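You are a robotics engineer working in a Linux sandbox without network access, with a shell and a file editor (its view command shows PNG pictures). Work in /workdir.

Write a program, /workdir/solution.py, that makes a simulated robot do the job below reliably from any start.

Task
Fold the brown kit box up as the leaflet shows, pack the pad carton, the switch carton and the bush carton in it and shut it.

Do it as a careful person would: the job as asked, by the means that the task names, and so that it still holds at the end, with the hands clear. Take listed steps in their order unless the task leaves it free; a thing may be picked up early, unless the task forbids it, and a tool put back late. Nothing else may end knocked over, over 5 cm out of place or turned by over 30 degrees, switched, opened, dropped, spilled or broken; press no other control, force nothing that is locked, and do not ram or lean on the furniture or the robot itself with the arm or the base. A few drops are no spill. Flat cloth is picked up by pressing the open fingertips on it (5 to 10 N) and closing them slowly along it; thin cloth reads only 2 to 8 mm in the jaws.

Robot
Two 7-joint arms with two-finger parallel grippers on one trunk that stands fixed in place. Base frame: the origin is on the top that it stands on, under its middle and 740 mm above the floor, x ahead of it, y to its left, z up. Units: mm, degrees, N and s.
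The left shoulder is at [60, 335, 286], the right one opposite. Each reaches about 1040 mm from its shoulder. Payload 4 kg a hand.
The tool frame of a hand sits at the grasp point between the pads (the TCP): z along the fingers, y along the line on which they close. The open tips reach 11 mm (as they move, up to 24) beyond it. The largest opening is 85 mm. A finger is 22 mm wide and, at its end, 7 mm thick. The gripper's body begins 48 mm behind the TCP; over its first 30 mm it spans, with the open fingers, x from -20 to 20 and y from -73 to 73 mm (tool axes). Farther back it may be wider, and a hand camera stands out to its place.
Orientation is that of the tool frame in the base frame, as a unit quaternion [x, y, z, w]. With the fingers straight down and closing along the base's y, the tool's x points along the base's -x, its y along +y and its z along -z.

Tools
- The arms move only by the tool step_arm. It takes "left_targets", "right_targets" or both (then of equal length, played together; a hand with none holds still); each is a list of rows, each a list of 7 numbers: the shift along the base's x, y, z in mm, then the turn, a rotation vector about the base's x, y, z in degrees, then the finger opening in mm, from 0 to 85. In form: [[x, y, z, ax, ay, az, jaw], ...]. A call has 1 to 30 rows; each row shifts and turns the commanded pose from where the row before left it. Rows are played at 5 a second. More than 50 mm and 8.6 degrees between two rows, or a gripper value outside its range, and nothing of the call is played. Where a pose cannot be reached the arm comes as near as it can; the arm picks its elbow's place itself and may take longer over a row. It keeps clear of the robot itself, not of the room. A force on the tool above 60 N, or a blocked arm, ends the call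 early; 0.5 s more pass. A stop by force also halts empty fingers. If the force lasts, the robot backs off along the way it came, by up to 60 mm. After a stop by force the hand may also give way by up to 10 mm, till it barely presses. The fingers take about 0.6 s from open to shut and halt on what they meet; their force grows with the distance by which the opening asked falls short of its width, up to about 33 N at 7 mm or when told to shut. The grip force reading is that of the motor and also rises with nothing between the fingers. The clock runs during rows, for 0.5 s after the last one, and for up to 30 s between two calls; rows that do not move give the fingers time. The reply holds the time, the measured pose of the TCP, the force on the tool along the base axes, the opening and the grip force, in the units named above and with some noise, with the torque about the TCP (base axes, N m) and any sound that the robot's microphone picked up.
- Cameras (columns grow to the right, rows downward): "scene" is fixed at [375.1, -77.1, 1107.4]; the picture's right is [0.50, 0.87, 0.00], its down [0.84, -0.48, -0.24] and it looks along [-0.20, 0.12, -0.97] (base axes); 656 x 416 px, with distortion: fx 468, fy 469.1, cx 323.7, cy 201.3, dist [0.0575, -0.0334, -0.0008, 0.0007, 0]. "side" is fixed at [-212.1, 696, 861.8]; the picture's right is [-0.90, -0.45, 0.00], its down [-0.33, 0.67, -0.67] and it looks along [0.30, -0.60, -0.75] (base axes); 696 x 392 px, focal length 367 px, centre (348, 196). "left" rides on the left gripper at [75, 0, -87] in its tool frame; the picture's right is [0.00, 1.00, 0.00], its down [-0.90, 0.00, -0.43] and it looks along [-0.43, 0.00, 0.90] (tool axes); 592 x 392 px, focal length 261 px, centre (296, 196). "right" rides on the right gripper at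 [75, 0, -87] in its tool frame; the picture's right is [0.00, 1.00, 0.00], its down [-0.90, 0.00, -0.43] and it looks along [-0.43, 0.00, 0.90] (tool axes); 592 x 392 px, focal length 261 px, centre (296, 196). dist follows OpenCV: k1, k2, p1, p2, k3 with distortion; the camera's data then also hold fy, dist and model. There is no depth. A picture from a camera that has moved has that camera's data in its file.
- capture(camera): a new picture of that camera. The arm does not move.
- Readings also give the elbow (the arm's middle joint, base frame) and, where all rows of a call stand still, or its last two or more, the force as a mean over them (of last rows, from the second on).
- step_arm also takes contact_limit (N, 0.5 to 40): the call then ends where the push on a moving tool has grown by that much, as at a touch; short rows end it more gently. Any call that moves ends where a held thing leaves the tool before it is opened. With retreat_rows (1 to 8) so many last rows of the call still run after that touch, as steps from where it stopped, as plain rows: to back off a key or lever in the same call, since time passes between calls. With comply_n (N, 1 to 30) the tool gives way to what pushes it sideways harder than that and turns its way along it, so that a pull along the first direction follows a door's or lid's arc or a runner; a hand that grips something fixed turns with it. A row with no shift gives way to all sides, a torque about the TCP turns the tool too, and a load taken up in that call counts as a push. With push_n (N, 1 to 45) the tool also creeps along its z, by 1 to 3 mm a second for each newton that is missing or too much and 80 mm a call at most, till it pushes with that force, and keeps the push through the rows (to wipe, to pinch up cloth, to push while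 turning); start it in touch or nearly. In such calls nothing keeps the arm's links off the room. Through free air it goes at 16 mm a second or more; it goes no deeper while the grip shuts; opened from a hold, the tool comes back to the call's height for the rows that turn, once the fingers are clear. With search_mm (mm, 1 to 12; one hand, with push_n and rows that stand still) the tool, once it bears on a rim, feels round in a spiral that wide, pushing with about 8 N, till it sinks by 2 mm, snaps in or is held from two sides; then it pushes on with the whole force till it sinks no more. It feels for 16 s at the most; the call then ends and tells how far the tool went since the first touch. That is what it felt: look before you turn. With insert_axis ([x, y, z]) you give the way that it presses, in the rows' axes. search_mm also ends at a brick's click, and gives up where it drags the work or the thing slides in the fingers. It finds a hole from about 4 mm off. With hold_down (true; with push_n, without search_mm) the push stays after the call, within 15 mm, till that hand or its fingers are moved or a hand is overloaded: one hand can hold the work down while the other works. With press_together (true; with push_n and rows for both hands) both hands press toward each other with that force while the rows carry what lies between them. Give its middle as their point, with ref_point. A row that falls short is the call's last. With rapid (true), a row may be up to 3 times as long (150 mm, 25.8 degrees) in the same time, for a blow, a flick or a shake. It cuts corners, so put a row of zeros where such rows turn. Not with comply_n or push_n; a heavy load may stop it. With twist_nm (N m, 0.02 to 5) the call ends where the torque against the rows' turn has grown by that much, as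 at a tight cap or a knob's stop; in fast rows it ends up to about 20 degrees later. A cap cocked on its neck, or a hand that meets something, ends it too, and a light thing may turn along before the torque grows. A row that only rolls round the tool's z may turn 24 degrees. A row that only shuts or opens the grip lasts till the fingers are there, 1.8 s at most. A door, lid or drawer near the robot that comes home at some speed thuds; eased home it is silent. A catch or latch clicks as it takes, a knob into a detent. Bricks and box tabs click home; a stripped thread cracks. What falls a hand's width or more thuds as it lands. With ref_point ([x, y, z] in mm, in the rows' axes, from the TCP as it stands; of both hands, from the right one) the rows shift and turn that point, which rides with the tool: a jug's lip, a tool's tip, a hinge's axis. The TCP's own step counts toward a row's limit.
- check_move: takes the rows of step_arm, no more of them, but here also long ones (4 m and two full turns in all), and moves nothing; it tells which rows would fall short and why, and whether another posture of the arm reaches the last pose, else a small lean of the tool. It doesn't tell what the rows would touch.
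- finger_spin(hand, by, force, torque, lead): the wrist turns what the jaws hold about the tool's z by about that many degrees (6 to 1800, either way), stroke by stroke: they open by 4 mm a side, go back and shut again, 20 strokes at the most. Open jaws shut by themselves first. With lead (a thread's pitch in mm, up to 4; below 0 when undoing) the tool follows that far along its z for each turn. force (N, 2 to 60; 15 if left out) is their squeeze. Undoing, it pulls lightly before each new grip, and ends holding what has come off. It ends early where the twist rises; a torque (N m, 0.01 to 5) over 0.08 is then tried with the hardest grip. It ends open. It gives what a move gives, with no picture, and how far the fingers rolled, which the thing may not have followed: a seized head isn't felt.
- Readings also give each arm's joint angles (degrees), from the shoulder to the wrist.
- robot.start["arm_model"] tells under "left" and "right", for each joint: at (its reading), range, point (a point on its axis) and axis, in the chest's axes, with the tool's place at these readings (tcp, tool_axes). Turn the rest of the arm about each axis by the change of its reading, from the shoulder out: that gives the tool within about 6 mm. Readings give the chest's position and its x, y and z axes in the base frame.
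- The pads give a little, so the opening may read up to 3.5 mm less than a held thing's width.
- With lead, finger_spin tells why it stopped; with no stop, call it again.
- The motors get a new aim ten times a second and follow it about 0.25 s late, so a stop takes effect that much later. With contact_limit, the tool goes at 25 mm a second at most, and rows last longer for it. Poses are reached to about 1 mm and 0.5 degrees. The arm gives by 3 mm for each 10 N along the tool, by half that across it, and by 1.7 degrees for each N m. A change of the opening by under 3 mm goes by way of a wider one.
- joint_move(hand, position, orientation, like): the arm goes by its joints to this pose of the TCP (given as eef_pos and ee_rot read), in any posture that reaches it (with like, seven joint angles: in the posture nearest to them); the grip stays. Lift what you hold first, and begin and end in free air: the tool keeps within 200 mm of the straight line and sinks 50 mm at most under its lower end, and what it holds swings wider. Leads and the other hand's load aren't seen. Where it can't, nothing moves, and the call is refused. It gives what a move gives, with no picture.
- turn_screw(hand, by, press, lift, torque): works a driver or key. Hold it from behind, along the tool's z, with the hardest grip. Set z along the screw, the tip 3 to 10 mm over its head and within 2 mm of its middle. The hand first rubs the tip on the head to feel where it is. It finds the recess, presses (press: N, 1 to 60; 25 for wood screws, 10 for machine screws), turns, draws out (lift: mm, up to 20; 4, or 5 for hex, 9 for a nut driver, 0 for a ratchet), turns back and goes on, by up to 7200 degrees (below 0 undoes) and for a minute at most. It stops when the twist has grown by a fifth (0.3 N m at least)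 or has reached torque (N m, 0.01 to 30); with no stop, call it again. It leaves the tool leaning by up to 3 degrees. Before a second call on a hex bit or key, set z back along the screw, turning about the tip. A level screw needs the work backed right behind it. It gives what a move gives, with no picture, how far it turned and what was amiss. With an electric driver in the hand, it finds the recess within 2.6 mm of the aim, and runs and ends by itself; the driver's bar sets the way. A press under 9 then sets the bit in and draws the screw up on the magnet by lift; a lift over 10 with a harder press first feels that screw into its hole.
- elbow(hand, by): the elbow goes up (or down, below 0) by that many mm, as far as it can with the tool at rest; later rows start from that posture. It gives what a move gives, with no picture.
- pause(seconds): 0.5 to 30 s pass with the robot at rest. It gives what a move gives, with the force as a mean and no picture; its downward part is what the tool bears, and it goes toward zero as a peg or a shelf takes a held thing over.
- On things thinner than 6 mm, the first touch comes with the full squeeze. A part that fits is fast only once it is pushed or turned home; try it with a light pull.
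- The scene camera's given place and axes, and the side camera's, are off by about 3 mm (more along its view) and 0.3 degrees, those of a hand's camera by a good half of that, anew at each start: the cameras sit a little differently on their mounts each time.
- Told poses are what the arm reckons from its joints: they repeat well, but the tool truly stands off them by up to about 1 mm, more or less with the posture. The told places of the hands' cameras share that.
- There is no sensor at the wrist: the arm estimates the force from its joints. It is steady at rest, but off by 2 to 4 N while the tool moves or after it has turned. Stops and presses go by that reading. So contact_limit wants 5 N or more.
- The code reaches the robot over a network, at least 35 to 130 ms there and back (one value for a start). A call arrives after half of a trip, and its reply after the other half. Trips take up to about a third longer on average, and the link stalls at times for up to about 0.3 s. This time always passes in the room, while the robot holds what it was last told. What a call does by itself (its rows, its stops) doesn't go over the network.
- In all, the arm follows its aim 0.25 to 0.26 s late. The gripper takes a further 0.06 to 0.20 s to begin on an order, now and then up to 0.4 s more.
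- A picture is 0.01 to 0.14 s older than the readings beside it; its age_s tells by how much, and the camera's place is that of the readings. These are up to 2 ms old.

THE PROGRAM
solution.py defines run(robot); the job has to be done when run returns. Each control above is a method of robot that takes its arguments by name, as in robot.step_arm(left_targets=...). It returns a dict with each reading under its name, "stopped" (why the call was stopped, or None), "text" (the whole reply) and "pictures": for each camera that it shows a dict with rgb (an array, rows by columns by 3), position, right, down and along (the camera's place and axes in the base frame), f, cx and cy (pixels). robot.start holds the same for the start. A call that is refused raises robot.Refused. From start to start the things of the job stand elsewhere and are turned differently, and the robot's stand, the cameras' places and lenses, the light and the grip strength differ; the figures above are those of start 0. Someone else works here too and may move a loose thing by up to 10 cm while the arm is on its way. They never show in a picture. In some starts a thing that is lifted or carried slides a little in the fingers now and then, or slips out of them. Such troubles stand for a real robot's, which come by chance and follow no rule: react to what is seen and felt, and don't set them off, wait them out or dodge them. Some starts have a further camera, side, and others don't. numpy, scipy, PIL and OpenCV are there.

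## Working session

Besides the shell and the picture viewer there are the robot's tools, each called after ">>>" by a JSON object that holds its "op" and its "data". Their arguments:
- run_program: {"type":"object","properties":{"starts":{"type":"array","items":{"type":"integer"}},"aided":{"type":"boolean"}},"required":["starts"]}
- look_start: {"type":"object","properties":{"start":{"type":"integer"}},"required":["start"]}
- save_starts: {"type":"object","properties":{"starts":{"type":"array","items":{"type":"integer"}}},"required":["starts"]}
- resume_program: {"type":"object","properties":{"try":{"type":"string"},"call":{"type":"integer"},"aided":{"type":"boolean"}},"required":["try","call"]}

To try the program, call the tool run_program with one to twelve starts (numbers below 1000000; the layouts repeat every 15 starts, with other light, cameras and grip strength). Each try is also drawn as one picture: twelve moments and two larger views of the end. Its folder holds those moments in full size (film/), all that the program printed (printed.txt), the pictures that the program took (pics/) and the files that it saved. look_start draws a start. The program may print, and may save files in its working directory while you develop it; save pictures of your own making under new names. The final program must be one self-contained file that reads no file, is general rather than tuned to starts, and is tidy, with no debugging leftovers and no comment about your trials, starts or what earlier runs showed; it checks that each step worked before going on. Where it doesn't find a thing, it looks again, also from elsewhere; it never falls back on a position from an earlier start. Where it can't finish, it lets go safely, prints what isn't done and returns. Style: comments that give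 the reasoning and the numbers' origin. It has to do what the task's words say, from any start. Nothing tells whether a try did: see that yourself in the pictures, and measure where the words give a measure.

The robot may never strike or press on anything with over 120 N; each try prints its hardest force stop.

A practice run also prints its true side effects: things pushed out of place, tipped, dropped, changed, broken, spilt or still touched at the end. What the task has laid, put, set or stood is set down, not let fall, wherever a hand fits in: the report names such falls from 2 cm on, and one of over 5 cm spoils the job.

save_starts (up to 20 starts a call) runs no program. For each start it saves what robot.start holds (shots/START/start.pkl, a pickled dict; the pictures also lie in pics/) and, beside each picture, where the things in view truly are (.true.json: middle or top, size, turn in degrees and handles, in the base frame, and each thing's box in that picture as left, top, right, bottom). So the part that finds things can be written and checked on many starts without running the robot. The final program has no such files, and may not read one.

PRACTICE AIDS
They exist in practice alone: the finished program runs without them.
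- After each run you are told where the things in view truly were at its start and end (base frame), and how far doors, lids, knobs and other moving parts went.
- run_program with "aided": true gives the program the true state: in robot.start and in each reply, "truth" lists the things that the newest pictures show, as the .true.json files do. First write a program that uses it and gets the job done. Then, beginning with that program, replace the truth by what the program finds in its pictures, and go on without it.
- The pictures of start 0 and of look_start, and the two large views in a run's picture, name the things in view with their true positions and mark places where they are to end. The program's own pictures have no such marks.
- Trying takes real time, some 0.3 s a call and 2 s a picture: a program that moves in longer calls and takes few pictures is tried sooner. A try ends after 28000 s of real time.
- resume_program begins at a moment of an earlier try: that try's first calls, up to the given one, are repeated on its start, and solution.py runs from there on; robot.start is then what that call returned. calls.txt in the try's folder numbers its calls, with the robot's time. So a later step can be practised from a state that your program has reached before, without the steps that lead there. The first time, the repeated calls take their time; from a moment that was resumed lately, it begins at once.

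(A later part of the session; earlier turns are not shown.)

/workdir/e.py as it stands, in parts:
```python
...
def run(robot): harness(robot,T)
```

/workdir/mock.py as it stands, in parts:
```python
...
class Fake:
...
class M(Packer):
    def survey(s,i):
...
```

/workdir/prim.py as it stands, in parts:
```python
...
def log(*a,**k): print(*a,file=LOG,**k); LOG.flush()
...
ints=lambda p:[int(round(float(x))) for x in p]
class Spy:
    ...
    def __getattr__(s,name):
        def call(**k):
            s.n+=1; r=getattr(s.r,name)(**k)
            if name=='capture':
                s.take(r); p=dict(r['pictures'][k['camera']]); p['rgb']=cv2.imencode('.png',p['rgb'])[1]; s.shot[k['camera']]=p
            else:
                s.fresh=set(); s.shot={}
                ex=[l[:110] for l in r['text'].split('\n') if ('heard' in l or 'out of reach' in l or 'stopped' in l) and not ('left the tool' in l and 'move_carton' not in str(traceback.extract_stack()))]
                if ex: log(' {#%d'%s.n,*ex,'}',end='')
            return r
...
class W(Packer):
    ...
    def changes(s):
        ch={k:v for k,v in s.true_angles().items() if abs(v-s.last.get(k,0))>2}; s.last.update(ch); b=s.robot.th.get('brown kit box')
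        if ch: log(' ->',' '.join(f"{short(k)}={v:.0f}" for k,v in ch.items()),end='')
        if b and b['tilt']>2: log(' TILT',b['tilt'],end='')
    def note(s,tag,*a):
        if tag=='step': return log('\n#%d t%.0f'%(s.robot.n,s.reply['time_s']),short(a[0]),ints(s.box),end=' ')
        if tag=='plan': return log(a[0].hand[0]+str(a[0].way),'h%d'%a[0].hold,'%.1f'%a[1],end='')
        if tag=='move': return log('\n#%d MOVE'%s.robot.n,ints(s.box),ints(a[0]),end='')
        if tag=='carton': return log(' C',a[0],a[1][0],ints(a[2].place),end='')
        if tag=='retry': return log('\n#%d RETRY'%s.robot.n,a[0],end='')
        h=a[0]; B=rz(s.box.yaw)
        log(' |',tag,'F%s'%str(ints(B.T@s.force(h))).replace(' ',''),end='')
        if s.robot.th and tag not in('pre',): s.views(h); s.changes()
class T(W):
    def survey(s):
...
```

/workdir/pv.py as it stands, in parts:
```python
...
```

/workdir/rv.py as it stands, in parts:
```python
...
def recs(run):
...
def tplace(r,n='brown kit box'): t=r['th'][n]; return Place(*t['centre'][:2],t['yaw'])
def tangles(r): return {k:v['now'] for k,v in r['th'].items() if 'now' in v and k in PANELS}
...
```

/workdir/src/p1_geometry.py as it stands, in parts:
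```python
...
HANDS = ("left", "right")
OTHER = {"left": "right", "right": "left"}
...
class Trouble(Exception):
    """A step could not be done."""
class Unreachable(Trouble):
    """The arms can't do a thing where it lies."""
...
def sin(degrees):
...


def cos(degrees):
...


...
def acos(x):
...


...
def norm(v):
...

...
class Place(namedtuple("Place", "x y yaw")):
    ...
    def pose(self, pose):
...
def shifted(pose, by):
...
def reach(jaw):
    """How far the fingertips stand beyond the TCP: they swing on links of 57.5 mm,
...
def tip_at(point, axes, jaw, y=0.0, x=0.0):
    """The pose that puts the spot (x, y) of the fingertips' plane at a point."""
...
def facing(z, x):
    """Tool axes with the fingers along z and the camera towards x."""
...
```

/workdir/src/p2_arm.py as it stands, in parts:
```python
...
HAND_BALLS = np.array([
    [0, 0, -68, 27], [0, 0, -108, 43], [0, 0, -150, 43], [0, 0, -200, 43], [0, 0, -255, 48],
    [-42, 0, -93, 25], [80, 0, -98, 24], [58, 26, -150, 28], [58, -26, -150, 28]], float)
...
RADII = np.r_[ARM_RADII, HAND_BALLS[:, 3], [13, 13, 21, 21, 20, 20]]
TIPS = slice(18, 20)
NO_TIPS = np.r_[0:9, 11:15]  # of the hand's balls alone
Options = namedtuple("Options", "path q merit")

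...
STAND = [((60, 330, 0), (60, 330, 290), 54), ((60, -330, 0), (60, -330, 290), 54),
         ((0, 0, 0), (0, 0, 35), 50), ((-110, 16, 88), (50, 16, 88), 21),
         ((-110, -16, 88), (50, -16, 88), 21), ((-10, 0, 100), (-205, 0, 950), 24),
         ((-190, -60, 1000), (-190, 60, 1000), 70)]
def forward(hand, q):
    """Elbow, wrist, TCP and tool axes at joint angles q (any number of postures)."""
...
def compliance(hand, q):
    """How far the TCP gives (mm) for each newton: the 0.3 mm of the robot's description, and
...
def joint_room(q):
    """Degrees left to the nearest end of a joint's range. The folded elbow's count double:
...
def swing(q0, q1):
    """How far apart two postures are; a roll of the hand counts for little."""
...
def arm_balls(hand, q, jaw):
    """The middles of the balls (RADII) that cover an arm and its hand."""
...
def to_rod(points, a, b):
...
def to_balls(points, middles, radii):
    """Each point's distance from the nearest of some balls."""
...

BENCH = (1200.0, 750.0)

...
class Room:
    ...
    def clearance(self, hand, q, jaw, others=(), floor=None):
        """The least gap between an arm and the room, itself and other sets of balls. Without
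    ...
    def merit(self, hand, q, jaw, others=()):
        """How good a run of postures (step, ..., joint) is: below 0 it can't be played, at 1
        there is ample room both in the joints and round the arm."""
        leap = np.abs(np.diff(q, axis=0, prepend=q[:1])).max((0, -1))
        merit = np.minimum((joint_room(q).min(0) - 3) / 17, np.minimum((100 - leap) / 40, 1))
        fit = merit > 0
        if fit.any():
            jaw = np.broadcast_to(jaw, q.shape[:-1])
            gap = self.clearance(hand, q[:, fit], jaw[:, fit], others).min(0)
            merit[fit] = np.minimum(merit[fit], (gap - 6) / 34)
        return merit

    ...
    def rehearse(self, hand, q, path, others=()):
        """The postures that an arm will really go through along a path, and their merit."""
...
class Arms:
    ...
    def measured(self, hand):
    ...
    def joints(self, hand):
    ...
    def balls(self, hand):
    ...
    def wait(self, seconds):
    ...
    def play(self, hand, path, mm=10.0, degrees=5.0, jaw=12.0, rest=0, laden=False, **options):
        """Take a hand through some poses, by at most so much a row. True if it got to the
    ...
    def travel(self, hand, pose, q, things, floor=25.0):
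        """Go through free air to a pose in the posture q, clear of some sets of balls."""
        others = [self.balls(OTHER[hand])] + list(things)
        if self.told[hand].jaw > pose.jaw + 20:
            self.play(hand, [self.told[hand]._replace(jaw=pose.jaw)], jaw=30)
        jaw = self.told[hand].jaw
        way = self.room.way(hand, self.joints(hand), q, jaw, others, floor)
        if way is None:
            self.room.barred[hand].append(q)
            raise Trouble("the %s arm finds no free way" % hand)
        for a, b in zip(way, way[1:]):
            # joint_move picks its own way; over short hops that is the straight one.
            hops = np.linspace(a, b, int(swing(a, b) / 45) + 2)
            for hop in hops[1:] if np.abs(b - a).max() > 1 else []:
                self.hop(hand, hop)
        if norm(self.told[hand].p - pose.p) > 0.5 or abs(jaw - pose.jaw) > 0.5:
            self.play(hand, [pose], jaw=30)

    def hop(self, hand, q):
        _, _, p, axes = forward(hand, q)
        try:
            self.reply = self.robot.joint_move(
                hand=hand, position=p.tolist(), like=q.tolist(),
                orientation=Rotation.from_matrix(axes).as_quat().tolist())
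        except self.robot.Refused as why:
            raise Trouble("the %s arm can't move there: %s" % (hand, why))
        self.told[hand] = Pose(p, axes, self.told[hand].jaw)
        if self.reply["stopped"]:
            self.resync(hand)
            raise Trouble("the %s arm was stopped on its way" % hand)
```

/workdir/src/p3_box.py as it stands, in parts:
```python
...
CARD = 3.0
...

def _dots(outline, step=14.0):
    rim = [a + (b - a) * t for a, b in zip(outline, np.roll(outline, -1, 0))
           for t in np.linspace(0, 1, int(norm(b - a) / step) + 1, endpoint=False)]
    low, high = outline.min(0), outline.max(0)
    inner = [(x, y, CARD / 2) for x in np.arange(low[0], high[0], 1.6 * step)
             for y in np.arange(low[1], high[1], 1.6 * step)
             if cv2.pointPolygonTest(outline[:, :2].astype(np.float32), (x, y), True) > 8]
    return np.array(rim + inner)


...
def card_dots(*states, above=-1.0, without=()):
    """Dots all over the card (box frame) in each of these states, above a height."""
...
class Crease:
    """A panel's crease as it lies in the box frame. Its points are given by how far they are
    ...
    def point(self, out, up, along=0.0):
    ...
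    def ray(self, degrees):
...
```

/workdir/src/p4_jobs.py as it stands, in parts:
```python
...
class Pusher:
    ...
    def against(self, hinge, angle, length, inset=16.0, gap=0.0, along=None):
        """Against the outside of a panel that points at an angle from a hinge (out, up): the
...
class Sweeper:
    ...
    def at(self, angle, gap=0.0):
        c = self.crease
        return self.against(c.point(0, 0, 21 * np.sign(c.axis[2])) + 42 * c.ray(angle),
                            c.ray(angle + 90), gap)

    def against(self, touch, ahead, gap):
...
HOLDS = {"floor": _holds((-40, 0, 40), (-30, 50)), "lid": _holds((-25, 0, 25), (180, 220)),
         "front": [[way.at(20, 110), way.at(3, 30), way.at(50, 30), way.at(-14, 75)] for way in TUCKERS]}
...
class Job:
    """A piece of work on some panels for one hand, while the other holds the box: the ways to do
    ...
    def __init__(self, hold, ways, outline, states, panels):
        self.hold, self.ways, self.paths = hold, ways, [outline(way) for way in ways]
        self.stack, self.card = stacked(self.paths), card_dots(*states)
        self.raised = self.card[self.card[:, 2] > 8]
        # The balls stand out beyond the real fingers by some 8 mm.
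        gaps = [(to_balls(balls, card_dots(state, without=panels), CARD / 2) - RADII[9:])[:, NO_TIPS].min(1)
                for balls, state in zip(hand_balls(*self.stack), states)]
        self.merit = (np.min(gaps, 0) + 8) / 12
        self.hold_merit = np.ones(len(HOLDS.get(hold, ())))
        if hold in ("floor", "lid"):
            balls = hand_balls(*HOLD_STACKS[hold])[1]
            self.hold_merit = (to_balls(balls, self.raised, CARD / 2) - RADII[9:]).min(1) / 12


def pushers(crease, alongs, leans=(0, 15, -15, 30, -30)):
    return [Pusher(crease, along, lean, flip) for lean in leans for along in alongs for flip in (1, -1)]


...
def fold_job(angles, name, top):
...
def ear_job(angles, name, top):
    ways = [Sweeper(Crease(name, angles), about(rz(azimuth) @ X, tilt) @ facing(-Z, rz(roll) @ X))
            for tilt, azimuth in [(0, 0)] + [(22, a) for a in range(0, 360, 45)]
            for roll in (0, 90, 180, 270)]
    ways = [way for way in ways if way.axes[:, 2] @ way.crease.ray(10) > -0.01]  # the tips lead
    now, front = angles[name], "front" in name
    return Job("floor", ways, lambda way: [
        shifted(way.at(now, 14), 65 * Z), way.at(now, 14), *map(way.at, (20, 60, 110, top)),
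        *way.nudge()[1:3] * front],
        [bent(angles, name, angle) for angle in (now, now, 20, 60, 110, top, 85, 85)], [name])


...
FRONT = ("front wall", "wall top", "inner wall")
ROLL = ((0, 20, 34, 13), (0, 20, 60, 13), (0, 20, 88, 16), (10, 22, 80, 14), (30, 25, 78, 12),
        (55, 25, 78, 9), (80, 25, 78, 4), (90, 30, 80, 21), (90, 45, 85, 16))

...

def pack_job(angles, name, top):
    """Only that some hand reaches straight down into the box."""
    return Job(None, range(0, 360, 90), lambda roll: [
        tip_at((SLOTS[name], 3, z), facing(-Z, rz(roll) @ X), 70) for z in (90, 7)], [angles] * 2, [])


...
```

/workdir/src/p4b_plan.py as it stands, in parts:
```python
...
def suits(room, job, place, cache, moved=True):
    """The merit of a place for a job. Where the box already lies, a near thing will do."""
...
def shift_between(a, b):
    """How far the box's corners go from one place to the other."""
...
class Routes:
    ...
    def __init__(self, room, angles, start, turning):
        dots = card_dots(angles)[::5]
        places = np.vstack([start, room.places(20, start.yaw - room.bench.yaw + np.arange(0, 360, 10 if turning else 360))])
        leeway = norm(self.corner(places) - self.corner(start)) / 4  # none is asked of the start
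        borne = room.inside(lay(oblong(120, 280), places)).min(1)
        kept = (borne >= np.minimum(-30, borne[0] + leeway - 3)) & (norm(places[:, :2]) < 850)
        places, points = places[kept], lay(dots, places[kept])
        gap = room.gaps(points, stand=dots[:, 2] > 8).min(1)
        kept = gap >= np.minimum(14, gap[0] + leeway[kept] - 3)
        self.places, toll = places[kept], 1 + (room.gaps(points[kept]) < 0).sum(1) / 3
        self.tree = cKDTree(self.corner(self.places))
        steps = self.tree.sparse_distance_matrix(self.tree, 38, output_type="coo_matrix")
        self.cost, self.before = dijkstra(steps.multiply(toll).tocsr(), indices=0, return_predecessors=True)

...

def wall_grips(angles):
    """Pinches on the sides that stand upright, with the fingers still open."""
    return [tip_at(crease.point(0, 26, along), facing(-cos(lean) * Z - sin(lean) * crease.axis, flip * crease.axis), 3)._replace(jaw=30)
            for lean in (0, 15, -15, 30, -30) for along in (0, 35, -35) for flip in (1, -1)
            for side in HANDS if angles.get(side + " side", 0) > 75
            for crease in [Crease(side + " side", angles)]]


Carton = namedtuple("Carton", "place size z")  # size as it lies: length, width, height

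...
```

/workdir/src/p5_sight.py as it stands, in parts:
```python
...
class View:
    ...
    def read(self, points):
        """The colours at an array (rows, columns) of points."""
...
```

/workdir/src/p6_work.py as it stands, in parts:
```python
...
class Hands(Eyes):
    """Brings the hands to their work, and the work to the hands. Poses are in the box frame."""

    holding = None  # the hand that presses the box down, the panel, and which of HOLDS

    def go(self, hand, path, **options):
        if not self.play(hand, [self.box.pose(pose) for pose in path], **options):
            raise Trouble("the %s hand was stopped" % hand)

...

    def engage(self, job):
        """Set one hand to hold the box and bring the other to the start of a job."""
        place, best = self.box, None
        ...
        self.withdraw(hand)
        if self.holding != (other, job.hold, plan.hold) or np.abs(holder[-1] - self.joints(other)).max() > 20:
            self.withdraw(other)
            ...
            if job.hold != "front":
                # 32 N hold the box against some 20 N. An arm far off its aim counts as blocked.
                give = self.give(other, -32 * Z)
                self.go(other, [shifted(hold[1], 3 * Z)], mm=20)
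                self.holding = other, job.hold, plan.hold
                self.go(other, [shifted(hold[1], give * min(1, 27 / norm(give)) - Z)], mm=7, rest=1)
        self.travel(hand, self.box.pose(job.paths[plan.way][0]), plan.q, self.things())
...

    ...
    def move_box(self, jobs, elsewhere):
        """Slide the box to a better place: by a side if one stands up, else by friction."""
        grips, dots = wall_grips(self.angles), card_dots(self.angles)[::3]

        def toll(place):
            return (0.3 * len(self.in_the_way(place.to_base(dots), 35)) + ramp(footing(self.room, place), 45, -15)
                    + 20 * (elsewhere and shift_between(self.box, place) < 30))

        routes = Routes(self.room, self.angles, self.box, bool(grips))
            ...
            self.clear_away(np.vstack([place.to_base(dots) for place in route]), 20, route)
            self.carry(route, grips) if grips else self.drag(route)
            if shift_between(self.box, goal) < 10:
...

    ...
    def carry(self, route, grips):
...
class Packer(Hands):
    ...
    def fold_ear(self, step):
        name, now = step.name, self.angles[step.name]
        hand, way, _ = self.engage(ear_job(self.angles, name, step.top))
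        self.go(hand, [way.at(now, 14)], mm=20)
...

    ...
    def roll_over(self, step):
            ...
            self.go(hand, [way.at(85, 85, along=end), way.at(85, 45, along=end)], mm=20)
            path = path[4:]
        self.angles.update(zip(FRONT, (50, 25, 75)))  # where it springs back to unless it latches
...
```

```bash
cd /workdir; ./lg 3 1 | sed -E 's/ (ri|le)baea=-[0-9]+//g; s/; the commanded pose[^}]*//g' | cut -c1-330 | head -26; ./lg 2 1 | sed -n '6,11p' | cut -c1-300; ./lg 1 | sed -n '3,7p' | cut -c1-200; cat tmp/mm.txt | cut -c1-330
```

```text
== 035_start0

#17 t17 risi [52,162,-4] r4 h92 0.6
#18 RETRY the left arm finds no free way
#22 t20 risi [52,162,-4] l8 h59 0.5 | pre F[14,-7,-3] (box [-6,0,-2] ) -> risi=20 | top F[5,-7,7] -> risi=158 rifrea=-70 -> risi=92 rifrea=-37
#64 MOVE [46,162,-6] [189,73,194]
#74 RETRY the right arm can't move there: it found no way there; nothing moved
#78 MOVE [48,159,-6] [189,73,194] C switch l [-62,-120,117] {#90 stopped in row 2 (left hand): the force on the tool changed by as much as was asked} C bush l [-138,-220,-41]
#151 RETRY no arm reaches the box to move it
#151 t267 lesi [169,93,-146] l9 h104 1.0 | pre F[-13,5,-2] (box [-3,-1,-1] ) -> lesi=20 | top F[-3,5,7] -> lesi=159 lefrea=-71 -> lesi=92 lefrea=-38
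#193 t335 lefrea [166,92,-147] l11 h190 0.4 {#213 stopped in row 12 (right hand): the force on the tool passed its limit at 60 N (the readings are from after th }
#213 RETRY the left hand was stopped (box [-12,-10,6] ) -> lefrea=-6
#219 t367 lefrea [155,82,-141] l11 h118 0.2 {#234 stopped in row 12 (right hand): the force on the tool passed its limit at 60 N (the readings are from after th }
#234 RETRY the left hand was stopped (box [-6,-16,11] ) -> rifrea=-27 lefrea=-4
#240 t388 lefrea [149,66,-130] r6 h194 0.4
#249 RETRY the right arm finds no free way
#254 t410 lefrea [149,67,-130] r6 h194 0.4 {#261 stopped in row 4 (left hand): the force on the tool passed its limit at 65 N (the readings are from after the  }
#261 RETRY the left hand was stopped -> rifrea=-29
#266 t418 lefrea [149,67,-130] r9 h184 0.4 {#284 stopped in row 12 (right hand): the arm was blocked}
#284 RETRY the right hand was stopped (box [9,-14,-3] ) -> risi=95 rifrea=-14 lefrea=4
#290 MOVE [158,53,-133] [209,53,187] -> risi=91
#310 t508 lefrea [209,53,-173] r2 h41 1.0 | top F[1,-2,-2] -> lesi=87 lefrea=144 -> lesi=92 lefrea=84
#342 t559 rifrea [209,53,-173] l19 h55 0.6
#348 RETRY the left arm can't move there: it found no way there; nothing moved
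#352 t575 rifrea [209,54,-173] r1 h58 0.7 | top F[-2,2,-1] -> risi=85 rifrea=144 -> risi=92 rifrea=84
#382 t635 frwa [209,54,-173] l0 h194 1.0 | pre F[-3,-4,-1] (box [0,-4,-1] ) -> wato=7 inwa=11 | over F[-1,8,-3] | pull F[3,13,9] -> lefrea=62 | press F[-2,9,-1] -> lesi=89 lefrea=67 | press F[-3,10,22] | press F[-3,8,0] -> rifrea=76
#102 t114 lefrea [314,390,106] l3 h197 0.9 (box [-1,-4,0] ) | top F[4,-1,-2] -> lesi=86 lefrea=146 -> lesi=90 lefrea=85
#131 t160 frwa [313,387,106] l6 h49 0.8 (box [-1,-4,0] ) | pre F[3,-14,1] -> wato=4 inwa=14 | over F[3,-1,1] | pull F[0,15,30] -> rifrea=80 | press F[-9,1,31] -> rifrea=73 | press F[-9,-1,33] | press F[-5,0,34] -> rifrea=78
#173 RETRY the tabs haven't clicked home -> rifrea=84
#178 t222 frwa [310,380,106] l6 h49 0.8 | over F[1,-1,1] | pull F[2,16,29] -> rifrea=79 | press F[-7,0,30] -> rifrea=72 | press F[-8,1,34] | press F[5,1,6] -> rifrea=74
#211 RETRY the tabs haven't clicked home
#216 t268 frwa [308,377,106] l6 h49 0.9 | over F[2,-2,-1] | pull F[0,10,22] -> rifrea=60 | press F[4,-1,5] -> rifrea=68 | press F[-7,2,34] | press F[5,0,5]
#17 t17 risi [203,127,-9] l8 h57 1.0 | pre F[16,-3,-1] (box [-5,1,-2] ) -> risi=20 | top F[6,-5,8] -> ribaea=-70 risi=158 rifrea=-70 -> ribaea=-37 risi=91 rifrea=-37
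#54 MOVE [198,128,-11] [224,155,339] (box [2,-4,0] )
#82 t128 lesi [225,156,-21] r17 h181 1.0
#93 RETRY the right arm can't move there: it found no way there; nothing moved
#98 t144 lesi [224,156,-21] r17 h181 1.0

===== 0
| risi r4 0.6 Trying again, as the left arm finds no free way.
| risi l8 0.5 
 MOVE [52, 162, -4] [209, 52, 186] 971 C switch l [-61, -120, 117] C bush l [-137, -219, -41] Trying again, as no arm reaches the box to move it.
| lesi l10 0.7 | lefrea l11 0.7 
 MOVE [189, 73, -153] [209, 52, 186] 58 | rifrea r1 0.6 | frwa l0 0.9 | lebaea l2 1.0 | ribaea r3 0.1 | lewi r14 0.9 C pad r [14, 129, 137] | riwi r20 0.7 | fl r16 1.0 | bawa r9 1.0 | pa C pad r [211, 50, -264] | sw C switch l [155, 44, -84] | bu C bush l [266, 55, -264] | li r9 0.9 [822s cpu123] END 392 calls

===== 9
| risi l8 1.0 
 MOVE [203, 127, -9] [244, 155, -9] 49 | lesi r4 1.0 | rifrea r2 1.0 | lefrea r6 0.7 | frwa r2 0.9 | ribaea r2 1.0 
 MOVE [244, 155, -9] [222, 1, -9] 154 | lebaea r2 0.9 | riwi l10 1.0 | lewi r28 0.6 | fl l8 1.0 | bawa l6 1.0 | pa C pad l [221, 4, -99] | sw C switch l [277, -4, -99] | bu C bush l [166, 13, 81] | li l6 1.0 [626s cpu77] END 299 calls

===== 10
| risi l8 0.7 
 MOVE [55, 159, 3] [201, 60, 183] 955 C pad l [-30, -150, -3] C switch l [-155, -225, -223] C bush l [220, 600, 6] | lesi l9 0.9 | lefrea r2 1.0 | rifrea r1 0.7 | frwa l0 0.8 | lebaea l2 0.9 
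 MOVE [201, 59, -177] [203, 20, -167] 50 | ribaea l1 0.8 | riwi l20 0.9 | lewi l2 0.9 | fl r16 1.0 | bawa r9 0.9 | pa C pad l [205, 17, -76] | sw C switch l [150, 4, -257] | bu C bush l [259, 29, -76] | li r5 0.1 [845s cpu115] END 404 calls

===== 12
| risi l19 0.6 
 MOVE [102, 167, -5] [265, -70, -5] 588 C pad l [-29, -129, 151] C switch l [271, -354, 48] C bush l [-129, -205, 162] | lesi l16 0.6 | rifrea r2 1.0 | lefrea l2 0.9 | frwa r8 1.0 | ribaea r0 0.8    ! engage:64 rows room-10 arm-10 j37 miss0 q6 6
| lebaea r0 0.6    ! withdraw:60 rows room50 arm50 j38 miss5 q6 3
| riwi l0 1.0 | lewi r0 0.6 | fl l8 1.0 | bawa l6 0.8 | pa C pad l [263, -67, -95] | sw C switch l [320, -72, 85] | bu C bush l [209, -62, -95] | li l2 1.0 [694s cpu46] END 333 calls

===== 13
| risi l2 1.0 
 MOVE [206, 135, -12] [239, 171, -15] 49 | lesi r16 1.0 | rifrea r2 1.0 | lefrea r1 0.5 | frwa r8 1.0 | ribaea r0 1.0 
 MOVE [239, 171, -15] [237, 5, -12] 160 C switch l [284, -283, 60] | lebaea r2 1.0 | riwi l4 1.0 | lewi r28 0.9 | fl l8 1.0 | bawa l6 1.0 | pa C pad l [235, 8, 78] | sw C switch l [291, -2, 78] | bu C bush l [182, 20, 78] | li l2 1.0 [666s cpu79] END 320 calls

===== 2
| risi r16 0.8 
 MOVE [145, -140, 2] [210, -96, 2] 122 | lesi l4 0.7 | rifrea l2 1.0 | lefrea l6 0.6 | frwa r8 0.7 | ribaea r0 1.0 
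 MOVE [210, -96, 2] [210, -18, 352] 94 | lebaea r1 0.6 | riwi l10 1.0 | lewi r28 0.9 | fl l8 1.0 | bawa l6 1.0 | pa C pad r [214, -200, 165] C pad l [208, -15, 82] | sw C switch r [265, -23, -98] | bu C bush r [154, -7, -98] | li l6 0.8 [664s cpu83] END 319 calls

===== 8
| risi r2 0.9 
 MOVE [190, 145, -24] [240, 184, -14] 72 | lesi r16 0.8 | rifrea r2 1.0 | lefrea r1 0.7 | frwa r8 1.0 | ribaea r0 1.0 
 MOVE [240, 184, -14] [220, -1, -12] 188 C switch l [290, -215, -37] C bush l [264, -315, 89] | lebaea r2 1.0 | riwi l0 1.0 | lewi r28 0.7 | fl l8 1.0 | bawa l6 1.0 | pa C pad l [218, 2, 78] | sw C switch l [274, -9, -101] | bu C bush r [164, 13, 78] | li l2 0.7 [683s cpu62] END 330 calls

===== 19
| risi l8 1.0 | lesi r2 1.0 | rifrea l4 1.0 | lefrea l3 0.4 C pad l [583, 467, 115] | frwa Trying again, as the arms can't reach the work.

 MOVE [264, 379, 112] [346, 450, 428] 296 C pad l [654, 537, 115] | frwa l8 0.9 | ribaea l0 1.0 | lebaea r18 0.8 | riwi l16 1.0 
 MOVE [346, 450, 68] [360, 435, 408] 52 | lewi l20 0.7 | fl l8 0.8 | bawa l6 1.0 | pa C pad l [357, 436, 138] | sw C switch l [394, 479, 138] | bu C bush l [320, 394, -41] | li l6 1.0 [640s cpu47] END 309 calls
```

```bash
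cd /workdir && python3 rv.py 035_start0 3 0.75 211:side,scene,left 259:side,scene,left 282:side,scene,right; python3 - <<'EOF'
from rv import *
R=recs('035_start0'); l=0
for r in R:
    if (200<r['n']<222 or 254<r['n']<292) and r['n']!=l: print(r['n'],r['reply']['right_joint angles'],r['reply']['left_joint angles']); l=r['n']
EOF
```

```text
203 [13.4, 39.2, -59.5, 130.1, -140.6, -17.8, 24.2] [-17.4, 14.8, -27.6, 98.0, 19.0, 51.8, 58.1]
211 [32.1, 42.7, -31.0, 134.1, -130.4, 4.0, 19.7] [-7.9, 38.1, -63.2, 130.0, 38.4, 63.0, 153.0]
219 [10.2, 39.2, -63.5, 130.9, -137.4, -20.2, 20.7] [10.2, 41.9, -64.6, 126.9, 34.4, 64.5, 137.6]
259 [-58.5, 5.5, -26.1, 86.8, -75.0, -32.7, 41.1] [22.5, 55.3, -44.6, 99.1, 4.8, 64.9, 125.2]
266 [-58.5, 5.5, -26.0, 86.8, -75.0, -32.7, 41.1] [21.0, 54.8, -47.2, 97.7, 4.6, 68.4, 124.5]
273 [-58.5, 5.5, -26.0, 86.8, -75.0, -32.7, 41.1] [78.9, 37.2, -1.4, 101.5, 9.9, 65.3, 13.8]
282 [45.0, 50.6, -42.5, 85.2, 16.0, 44.4, -123.2] [79.2, 45.6, -1.3, 103.9, 11.3, 54.5, 11.3]
290 [37.5, 43.6, -45.1, 105.5, 14.4, 27.2, -122.3] [78.2, 35.9, -2.6, 100.9, 10.8, 65.1, 12.9]
```

View /workdir/tmp/a.jpg

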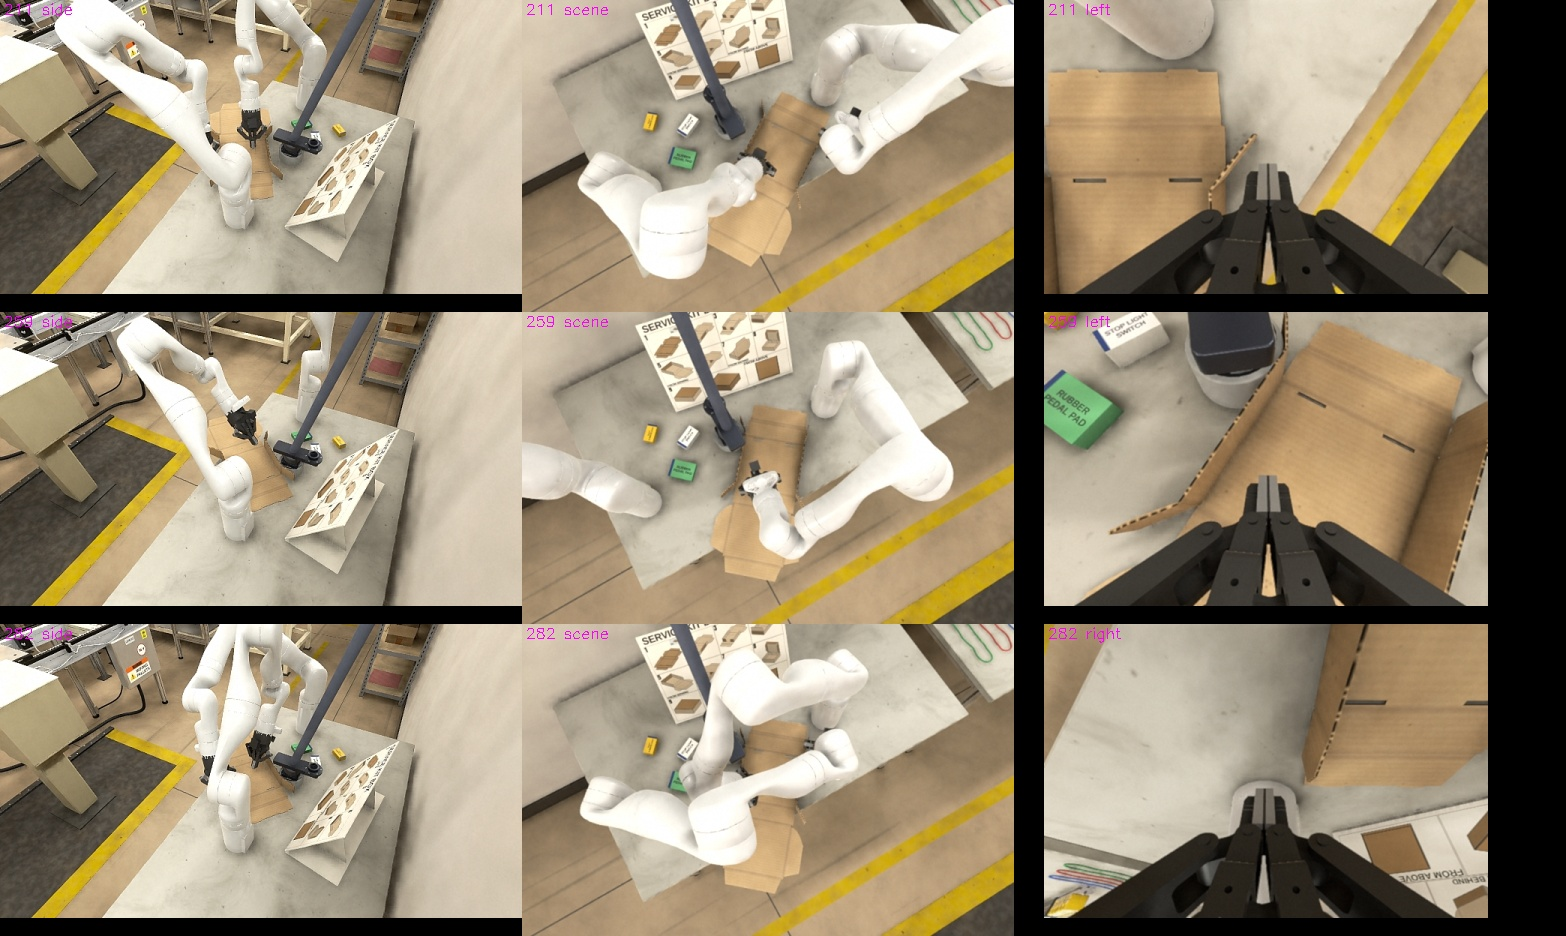

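```bash
cd /workdir && python3 - <<'EOF'
p='/workdir/src/p2_arm.py'; s=open(p).read()
s=s.replace('''NO_TIPS = np.r_[0:9, 11:15]  # of the hand's balls alone
''','')
s=s.replace('''BENCH = (1200.0''','''def hand_gap(pose, dots):
    """The least gap between some dots and a hand without its fingers' last 38 mm. The fingers'
    links form a wedge, 39 mm thick, that widens by 32 mm a side at once and then up to 62."""
    local = (dots - pose.p) @ pose.R
    x, y, z = np.abs(local[:, 0]), np.abs(local[:, 1]) - pose.jaw / 2, local[:, 2] - reach(pose.jaw)
    wedge = np.max([x - 19.5, z + 38, 0.47 * (y - 15) + 0.88 * (z + 38), 0.78 * (y - 32) + 0.62 * (z + 47),
                    y - 62 + pose.jaw / 3, -z - 120], 0)
    return min(wedge.min(), to_balls(local, HAND_BALLS[:, :3], HAND_BALLS[:, 3]).min())


BENCH = (1200.0''')
open(p,'w').write(s)
p='/workdir/src/p4_jobs.py'; s=open(p).read()
a=s.index("        # The balls stand out beyond"); b=s.index("def pushers")
s=s[:a]+'''        rest = [card_dots(state, without=panels) for state in states]
        self.merit = np.array([min(map(hand_gap, path, rest)) for path in self.paths]) / 5
        self.hold_merit = np.array([1 if hold == "front" else (hand_gap(path[1], self.raised) - 8) / 12
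                                    for path in HOLDS.get(hold, ())])


'''+s[b:]
s=s.replace("[(22, a) for a in range(0, 360, 45)]","[(11, a) for a in range(0, 360, 45)]")
s=s.replace('''        return self.against(c.point(0, 0, 21 * np.sign(c.axis[2])) + 42 * c.ray(angle),
                            c.ray(angle + 90), gap)''','''        height = 21 + 20 * norm(self.axes[:2, 2])  # the fingers' links stay above the walls
        return self.against(c.point(0, 0, height * np.sign(c.axis[2])) + 42 * c.ray(angle),
                            c.ray(angle + 90), gap)''')
s=s.replace("way.crease.ray(10) > -0.01]  # the tips lead","way.crease.ray(100) > -0.06]  # the tips lead")
open(p,'w').write(s)
p='/workdir/src/p3_box.py'; s=open(p).read()
s=s.replace("def _dots(outline, step=14.0):","def _dots(outline, step=10.0):").replace("1.6 * step","2.2 * step")
open(p,'w').write(s)
EOF
cat > tmp/d2.py <<'EOF'
import sys; sys.path.insert(0,'/workdir')
from mock import *
from rv import *
R=recs('035_start0'); r=[r for r in R if r['n']==259][0]
j=ear_job(r['angles'],'left front ear',152); print('hold',hand_gap(HOLDS['floor'][194][1],card_dots(tangles(r),above=8)),j.hold_merit[194],j.merit.round(1),(j.hold_merit>0.5).sum())
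def state(run,lay,n):
    r=[r for r in recs(run) if r['n']<=n][-1]; m=M(Fake(lay)); m.survey(lay); m.box=tplace(r); m.angles=dict(r['angles'])
    for h in HANDS: m.robot.q[h]=np.array(r['reply'][h+'_joint angles']); m.robot.jaw[h]=r['reply'][h+'_width']
    m.wait(1); m.told={h:m.measured(h) for h in HANDS}; jm=m.robot.joint_move
    def joint_move(hand,position,orientation,like):
        B=arm_balls(hand,np.linspace(m.robot.q[hand],like,10),np.zeros(10)); G=np.array([to_rod(B,a,b)-r-RADII for a,b,r in STAND]); G[...,:2]=500
        O=to_balls(B,*m.balls(OTHER[hand]))-RADII
        print('\n',hand,m.robot.q[hand].round(),np.round(like),np.round(position),'stand',G.min().round(),np.array(np.unravel_index(G.argmin(),G.shape)),'arm',O.min().round(),'z',forward(hand,np.linspace(m.robot.q[hand],like,5))[2][:,2].round(),end='')
        return jm(hand,position,orientation,like)
    m.robot.joint_move=joint_move
    return m
m=state('035_start9',9,160); m.engage(fold_job(m.angles,'left side',157))
m=state('035_start0',0,342); m.engage(ear_job(m.angles,'right front ear',152))
EOF
OMP_NUM_THREADS=1 python3 tmp/d2.py 2>&1 | tail -20; sed -n '83,100p' runs/035_start9/calls.txt | tr '\n' ' '
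```

```text
hold 28.36004502138161 1.7702479436920597 [2.8 2.7 2.8 2.7 2.8 2.4 2.8 2.4 2.  2.6 2.  2.6 1.7 1.7 1.7 1.7 2.6 1.9
 2.6 1.9 2.4 1.6 2.4 1.6] 77
r17 0.9 
 left [ 28.  30.  -1. 115.  -3.  60.  -6.] [ -3.  34. -31. 124.   7.  50. -42.] [249. 214.  88.] stand 143.0 [0 0 2] arm 115.0 z [112. 103.  95.  91.  88.]
 left [ -3.  34. -31. 124.   7.  50. -42.] [-35.  39. -61. 133.  17.  40. -77.] [242. 204. 105.] stand 115.0 [ 0  9 23] arm 193.0 z [ 88.  89.  91.  97. 105.]
 right [  55.   -3.    2.   78.   10.   39. -102.] [ 97.  10.  13.  94.   0.  57. -81.] [105. 152. 335.] stand 114.0 [ 0  9 19] arm 120.0 z [661. 569. 482. 403. 335.]
 right [ 97.  10.  13.  94.   0.  57. -81.] [  92.   32.    0.  105.    5.   27. -117.] [ 56. 190. 112.] stand 40.0 [ 0  8 23] arm 82.0 z [335. 281. 224. 168. 112.]r1 0.7 
 right [ 37.  48. -42.  85.  35.  61. -80.] [ 18.  29. -21.  68.  17.  50. -80.] [655.  10. 379.] stand 143.0 [1 9 2] arm 63.0 z [111. 159. 220. 293. 379.]
 left [  85.   42.   -3.  105. -141.  -68.   28.] [  82.   38.   -5.  103. -112.  -54.   22.] [ 316. -157.  166.] stand 97.0 [ 4  0 14] arm 87.0 z [112. 120. 132. 147. 166.]
 left [  82.   38.   -5.  103. -112.  -54.   22.] [ 79.  34.  -8. 101. -82. -40.  16.] [ 308. -295.  257.] stand 95.0 [ 1  9 14] arm 54.0 z [166. 186. 209. 233. 257.]
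 left [ 79.  34.  -8. 101. -82. -40.  16.] [ 57.  38. -22. 102. -50.  -8. -13.] [ 255. -324.  182.] stand 78.0 [ 1  8 14] arm 54.0 z [257. 238. 219. 200. 182.]
 left [ 57.  38. -22. 102. -50.  -8. -13.] [ 34.  43. -36. 103. -18.  24. -42.] [ 212. -205.  128.] stand 78.0 [ 1  0 14] arm 89.0 z [182. 165. 151. 138. 128.]
 left [ 34.  43. -36. 103. -18.  24. -42.] [ 12.  47. -50. 103.  15.  56. -72.] [255.   8. 105.] stand 122.0 [ 1  0 18] arm 121.0 z [128. 119. 112. 107. 105.]
 right [ 18.  29. -21.  68.  17.  50. -80.] [ 45.   8. -52.  23.  35.  66. -87.] [242. 132. 963.] stand 142.0 [1 9 2] arm 102.0 z [379. 537. 696. 841. 963.]
 right [ 45.   8. -52.  23.  35.  66. -87.] [ 47.   8. -44.  54.  23.  76. -33.] [203. 182. 643.] stand 142.0 [1 0 2] arm 150.0 z [963. 886. 806. 724. 643.]
 right [ 47.   8. -44.  54.  23.  76. -33.] [ 48.   9. -37.  85.  10.  87.  22.] [154.  28. 381.] stand 142.0 [1 0 2] arm 113.0 z [643. 566. 495. 433. 381.]
 right [ 48.   9. -37.  85.  10.  87.  22.] [ 54.  27. -44.  91.  26.  72.  86.] [140.  99. 248.] stand 95.0 [ 5  9 15] arm 97.0 z [381. 349. 316. 283. 248.]
 right [ 54.  27. -44.  91.  26.  72.  86.] [ 60.  45. -51.  97.  41.  58. 151.] [ 53. 138. 113.] stand 59.0 [ 5  9 16] arm 88.0 z [248. 214. 179. 146. 113.]83 130.6 s joint_move 84 132.1 s step_arm 85 135.8 s joint_move 86 139.0 s joint_move 87 139.2 s capture 88 139.3 s capture 89 139.5 s capture 90 139.7 s capture 91 141.1 s step_arm 92 142.6 s step_arm 93 144.4 s step_arm 94 144.6 s capture 95 144.7 s capture 96 144.9 s capture 97 145.1 s capture 98 146.8 s joint_move 99 147.0 s capture 100 147.2 s capture 
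```

```bash
cd /workdir && python3 - <<'EOF'
from rv import *
for run in('034_start9','034_start11','035_start0','035_start9'):
  l={}
  for r in recs(run):
    for h in HANDS:
        F=np.array(r['reply'][h+'_wrist_force']); q=np.array(r['reply'][h+'_joint angles'])
        if norm(F)>15 and np.abs(q-l.get(h,0)).max()>8:
            l[h]=q; _,_,p,R=forward(h,q); g=compliance(h,q)@(-32*Z); print(run[-6:],r['n'],h[0],F.round(),'tilt%.0f'%acos(-R[2,2]),R[:2,2].round(1),'give',g.round(),'w',r['reply'][h+'_width'],'z %.1f'%(r['reply'][h+'_eef_pos'][2]+24.2*R[2,2]-11*abs(R[2,0])))
EOF
```

```text
start9 34 r [-1.  5. 38.] tilt26 [0.4 0.2] give [ -1.  -7. -18.] w 0.0 z 2.3
start9 100 l [-0. -3. 30.] tilt25 [-0.4  0.1] give [ -2.   1. -12.] w 0.0 z 2.1
start9 136 r [ 1. -3. 32.] tilt26 [0.4 0.2] give [ -2.  -7. -19.] w 0.0 z 2.3
start9 170 l [ 1. -3. 30.] tilt25 [-0.4 -0.1] give [ -2.   1. -12.] w 0.0 z 2.4
start9 223 l [ 4. -3. 30.] tilt25 [-0.2 -0.4] give [ -1.   1. -11.] w 0.0 z 2.0
start9 250 l [ 3. -5. 32.] tilt43 [-0.4 -0.6] give [  1.   1. -11.] w 0.0 z 2.1
tart11 32 l [-2.  0. 33.] tilt43 [ 0.2 -0.6] give [ -1.   1. -12.] w 0.0 z 2.0
tart11 70 r [-4. -8. 33.] tilt26 [-0.1  0.4] give [ -2.  -8. -26.] w 0.0 z 2.0
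tart11 126 r [-5. -9. 29.] tilt44 [0.2 0.7] give [ -3.  -9. -29.] w 0.0 z 2.0
tart11 153 r [-2. -3. 35.] tilt26 [0.1 0.4] give [ -3.  -9. -26.] w 0.0 z 2.0
start0 43 r [ 0.  0. 32.] tilt43 [0.6 0.3] give [ -0.  -5. -17.] w 0.0 z 2.1
start0 173 r [-0. -0. 31.] tilt43 [ 0.6 -0.3] give [ -1.  -4. -16.] w 0.0 z 2.0
start0 211 r [-2. -3. 33.] tilt26 [-0.2  0.4] give [ -1.  -3. -13.] w 0.0 z 1.8
start0 232 r [-2. -2. 32.] tilt25 [-0.3  0.3] give [ -1.  -4. -13.] w 0.0 z 1.6
start0 282 l [ 1. -7. 27.] tilt25 [0.1 0.4] give [ -1.   3. -13.] w 0.0 z 1.9
start0 332 l [-0. -7. 30.] tilt43 [0.5 0.4] give [ -2.   2. -13.] w 0.0 z 2.0
start0 372 l [-0. -9. 30.] tilt25 [-0.3 -0.3] give [ -1.   3. -13.] w 0.0 z 1.8
start0 401 r [ 3.  2. 29.] tilt43 [-0.4  0.5] give [  1.  -2. -13.] w 0.0 z 1.9
start0 447 r [ 2. -1. 28.] tilt43 [-0.4  0.6] give [ -0.  -2. -13.] w 0.0 z 2.1
start9 34 r [-2.  5. 37.] tilt26 [0.4 0.2] give [ -1.  -7. -18.] w 0.0 z 2.4
```

```bash
cd /workdir && python3 - <<'EOF'
p='/workdir/src/p2_arm.py'; s=open(p).read()
s=s.replace('''        merit = np.minimum((joint_room(q).min(0) - 3) / 17, np.minimum((100 - leap) / 40, 1))
''','''        room = np.minimum(joint_room(q), np.abs(q[..., 5]))  # a straight wrist makes the elbow swing
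        merit = np.minimum((room.min(0) - 3) / 17, np.minimum((100 - leap) / 40, 1))
''')
s=s.replace('''        except self.robot.Refused as why:
            raise Trouble("the %s arm can't move there: %s" % (hand, why))
''','''        except self.robot.Refused as why:
            self.note("refused", hand, q)  # dev
            if swing(self.joints(hand), q) < 12:
                raise Trouble("the %s arm can't move there: %s" % (hand, why))
            self.hop(hand, (self.joints(hand) + q) / 2)
            return self.hop(hand, q)
        self.note("hop", hand, q)  # dev
''')
s=s.replace('''        if way is None:
            self.room.barred[hand].append(q)
''','''        self.room.barred[hand].append(q)  # till it is reached
        if way is None:
''')
s=s.replace('''                self.hop(hand, hop)
''','''                self.hop(hand, hop)
        self.room.barred[hand].pop()
''')
open(p,'w').write(s)

p='/workdir/src/p4_jobs.py'; s=open(p).read()
s=s.replace('''ROLL = ((0, 20, 34, 13), (0, 20, 60, 13), (0, 20, 88, 16), (10, 22, 80, 14), (30, 25, 78, 12),
        (55, 25, 78, 9), (80, 25, 78, 4), (90, 30, 80, 21), (90, 45, 85, 16))''','''ROLL = ((0, 4, 11, 16), (0, 12, 22, 15), (0, 20, 34, 13), (0, 20, 60, 13), (0, 20, 88, 16),
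        (10, 22, 80, 14), (30, 25, 78, 12), (55, 25, 78, 9), (80, 25, 78, 4), (90, 30, 80, 21),
        (90, 45, 85, 16))''')
s=s.replace('''def pack_job(''','''def carry_job(angles):
    """Pinches on the sides that stand upright, with the fingers still open."""
    grips = [tip_at(crease.point(0, 26 + abs(lean) / 4, along),
                    facing(-cos(lean) * Z - sin(lean) * crease.axis, flip * crease.axis), CARD)._replace(jaw=30)
             for lean in (0, 12, -12, 24, -24) for along in (0, 35, -35) for flip in (1, -1)
             for side in HANDS if angles.get(side + " side", 0) > 75
             for crease in [Crease(side + " side", angles)]]
    return grips and Job(None, grips, lambda grip: [shifted(grip, 65 * Z), grip], [angles] * 2, [])


def pack_job(''')
open(p,'w').write(s)

p='/workdir/src/p4b_plan.py'; s=open(p).read()
a=s.index('def wall_grips'); b=s.index('Carton = namedtuple')
s=s[:a]+s[b:]
s=s.replace("card_dots(angles)[::5]","card_dots(angles)[::4]")
open(p,'w').write(s)

p='/workdir/src/p6_work.py'; s=open(p).read()
s=s.replace("grips, dots = wall_grips(self.angles), card_dots(self.angles)[::3]","grips, dots = carry_job(self.angles), card_dots(self.angles)[::2]")
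s=s.replace('''                    + 20 * (elsewhere and shift_between(self.box, place) < 30))''','''                    + 20 * (elsewhere and shift_between(self.box, place) < 30)
                    + 20 * bool(grips and suits(self.room, grips, place, {}, moved=False) < 0.35))''')
s=s.replace("self.carry(route, grips) if","self.carry(route, grips.ways) if")
s=s.replace("path = path[4:]","path = path[6:]")
s=s.replace('''        if not self.play(hand, [self.box.pose(pose) for pose in path], **options):
''','''        path = [self.box.pose(pose) for pose in path]
        trace = self.room.rehearse(hand, self.joints(hand), [self.told[hand]] + path)[0]
        gaps = self.room.clearance(hand, trace, np.full(len(trace), path[-1].jaw), [self.balls(OTHER[hand])], -60)
        if gaps.min() < min(0, gaps[0] - 2):
            raise Unreachable("the %s arm would touch something" % hand)
        if not self.play(hand, path, **options):
''')
s=s.replace("if self.holding != (other, job.hold, plan.hold) or","if self.holding != (other, job.hold, plan.hold, newtons) or").replace("self.holding = other, job.hold, plan.hold\n","self.holding = other, job.hold, plan.hold, newtons\n")
s=s.replace("def engage(self, job):\n        \"\"\"Set one hand to hold the box and bring the other to the start of a job.\"\"\"","def engage(self, job, newtons=32):\n        \"\"\"Set one hand to hold the box (32 N hold it against some 20 N) and bring the other\n        to the start of a job.\"\"\"")
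s=s.replace('''                # 32 N hold the box against some 20 N. An arm far off its aim counts as blocked.
                give = self.give(other, -32 * Z)''','''                give = self.give(other, -newtons * Z)  # an arm far off its aim counts as blocked''')
s=s.replace("self.engage(ear_job(self.angles, name, step.top))","self.engage(ear_job(self.angles, name, step.top), 22)")
s=s.replace("the hand that presses the box down, the panel, and which of HOLDS","the hand that presses the box down, the panel, which of HOLDS, and how hard")
open(p,'w').write(s)

p='/workdir/prim.py'; s=open(p).read()
s=s.replace("        if tag=='retry'","""        if tag=='refused': return log(' REFUSED',a[0],ints(s.joints(a[0])),ints(a[1]),ints(s.joints(OTHER[a[0]])),end='')
        if tag=='hop': return np.abs(s.joints(a[0])-a[1]).max()>8 and log(' HOPOFF',ints(s.joints(a[0])-a[1]),end='')
        if tag=='retry'""")
s=s.replace("if abs(v-s.last.get(k,0))>2}","if abs(v-s.last.get(k,0))>2 and v>-20}")
s=s.replace("ex=[l[:110] for","ex=[l.replace('the force on the tool','')[11:70] for")
s=s.replace("        if tag=='retry': return log('\\n#%d RETRY'%s.robot.n,a[0],end='')","""        if tag=='retry':
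            s.last['fails']=s.last.get('fails',0)+1; log('\\n#%d RETRY'%s.robot.n,a[0],end='')
            if s.last['fails']>MAXFAIL: raise Trouble('enough')
            return""")
s=s.replace("REC=[]","REC=[]; MAXFAIL=3")
open(p,'w').write(s)
EOF
./mm 0 10 19 12 | cut -c1-330
```

```text
===== 0
| risi r4 0.6 Trying again, as the left arm finds no free way.
| risi l8 0.5 
 MOVE [52, 162, -4] [228, -107, -4] 1121 C pad l [-62, -145, -43] C switch l [-162, -244, -18] C bush l [-213, -344, -86] | lesi l4 0.5 | rifrea r15 1.0 | lefrea l10 0.4 | frwa r8 1.0 
 MOVE [228, -107, -4] [147, -146, 316] 133 | ribaea r16 0.8 | lebaea r13 0.3 | riwi l0 1.0 | lewi l21 0.9 | fl l2 1.0 | bawa r6 0.5 | pa C pad l [148, -143, -134] | sw C switch l [189, -182, 45] | bu C bush l [108, -104, -134] 
 MOVE [147, -146, -44] [108, -126, -44] 48 | li r6 0.7 [782s cpu143] END 373 calls

===== 10
| risi l8 0.7 
 MOVE [55, 159, 3] [223, -94, 3] 1071 C pad l [-30, -150, -3] C switch l [-155, -225, -223] C bush l [-230, -300, 6] | lesi l4 0.7 | lefrea l10 0.5 | rifrea l2 1.0 | frwa r8 0.5 
 MOVE [222, -94, 3] [149, -140, 313] 150 C pad l [-105, 200, -93] | ribaea r16 0.8 | lebaea r9 0.3 | riwi l0 1.0 | lewi l21 0.9 | fl r2 1.0 | bawa r6 0.5 | pa C pad r [149, -136, 43] | sw C switch l [188, -178, -136] | bu C bush l [-155, -225, 6] C bush l [112, -96, -136] 
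 MOVE [148, -140, -46] [115, -132, -47] 33 | li r7 0.6 [860s cpu154] END 412 calls

===== 19
| risi l8 1.0 | lesi r2 0.7 | rifrea l4 1.0 | lefrea l7 0.9 C pad l [583, 467, 115] | frwa l0 0.4 | lebaea r19 0.7 
 MOVE [264, 379, 112] [261, 308, 368] 489 | ribaea l12 0.9 | riwi l4 1.0 | lewi l9 1.0 | fl l8 1.0 | bawa l6 1.0 | pa C pad l [258, 311, 98] | sw C switch l [315, 320, 98] | bu C bush l [204, 303, -81] | li l2 0.4 [614s cpu41] END 289 calls

===== 12
| risi l19 0.6 
 MOVE [102, 167, -5] [256, 181, -5] 536 | lesi r4 1.0 | rifrea r2 1.0 | lefrea r10 0.8 | frwa r2 0.9 | ribaea l12 0.8 
 MOVE [256, 181, -5] [145, 135, 253] 280 | lebaea l9 0.6 | lewi l6 0.9 | riwi l4 1.0 | fl l0 0.9 | bawa l2 0.6 | pa C pad l [148, 136, -196] | sw C switch r [132, 81, -16] | bu C bush r [163, 189, -196] | li l4 1.0 [621s cpu120] END 296 calls
```

```bash
cd /workdir && ./build prim.py e.py
```

```text
(no output)
```

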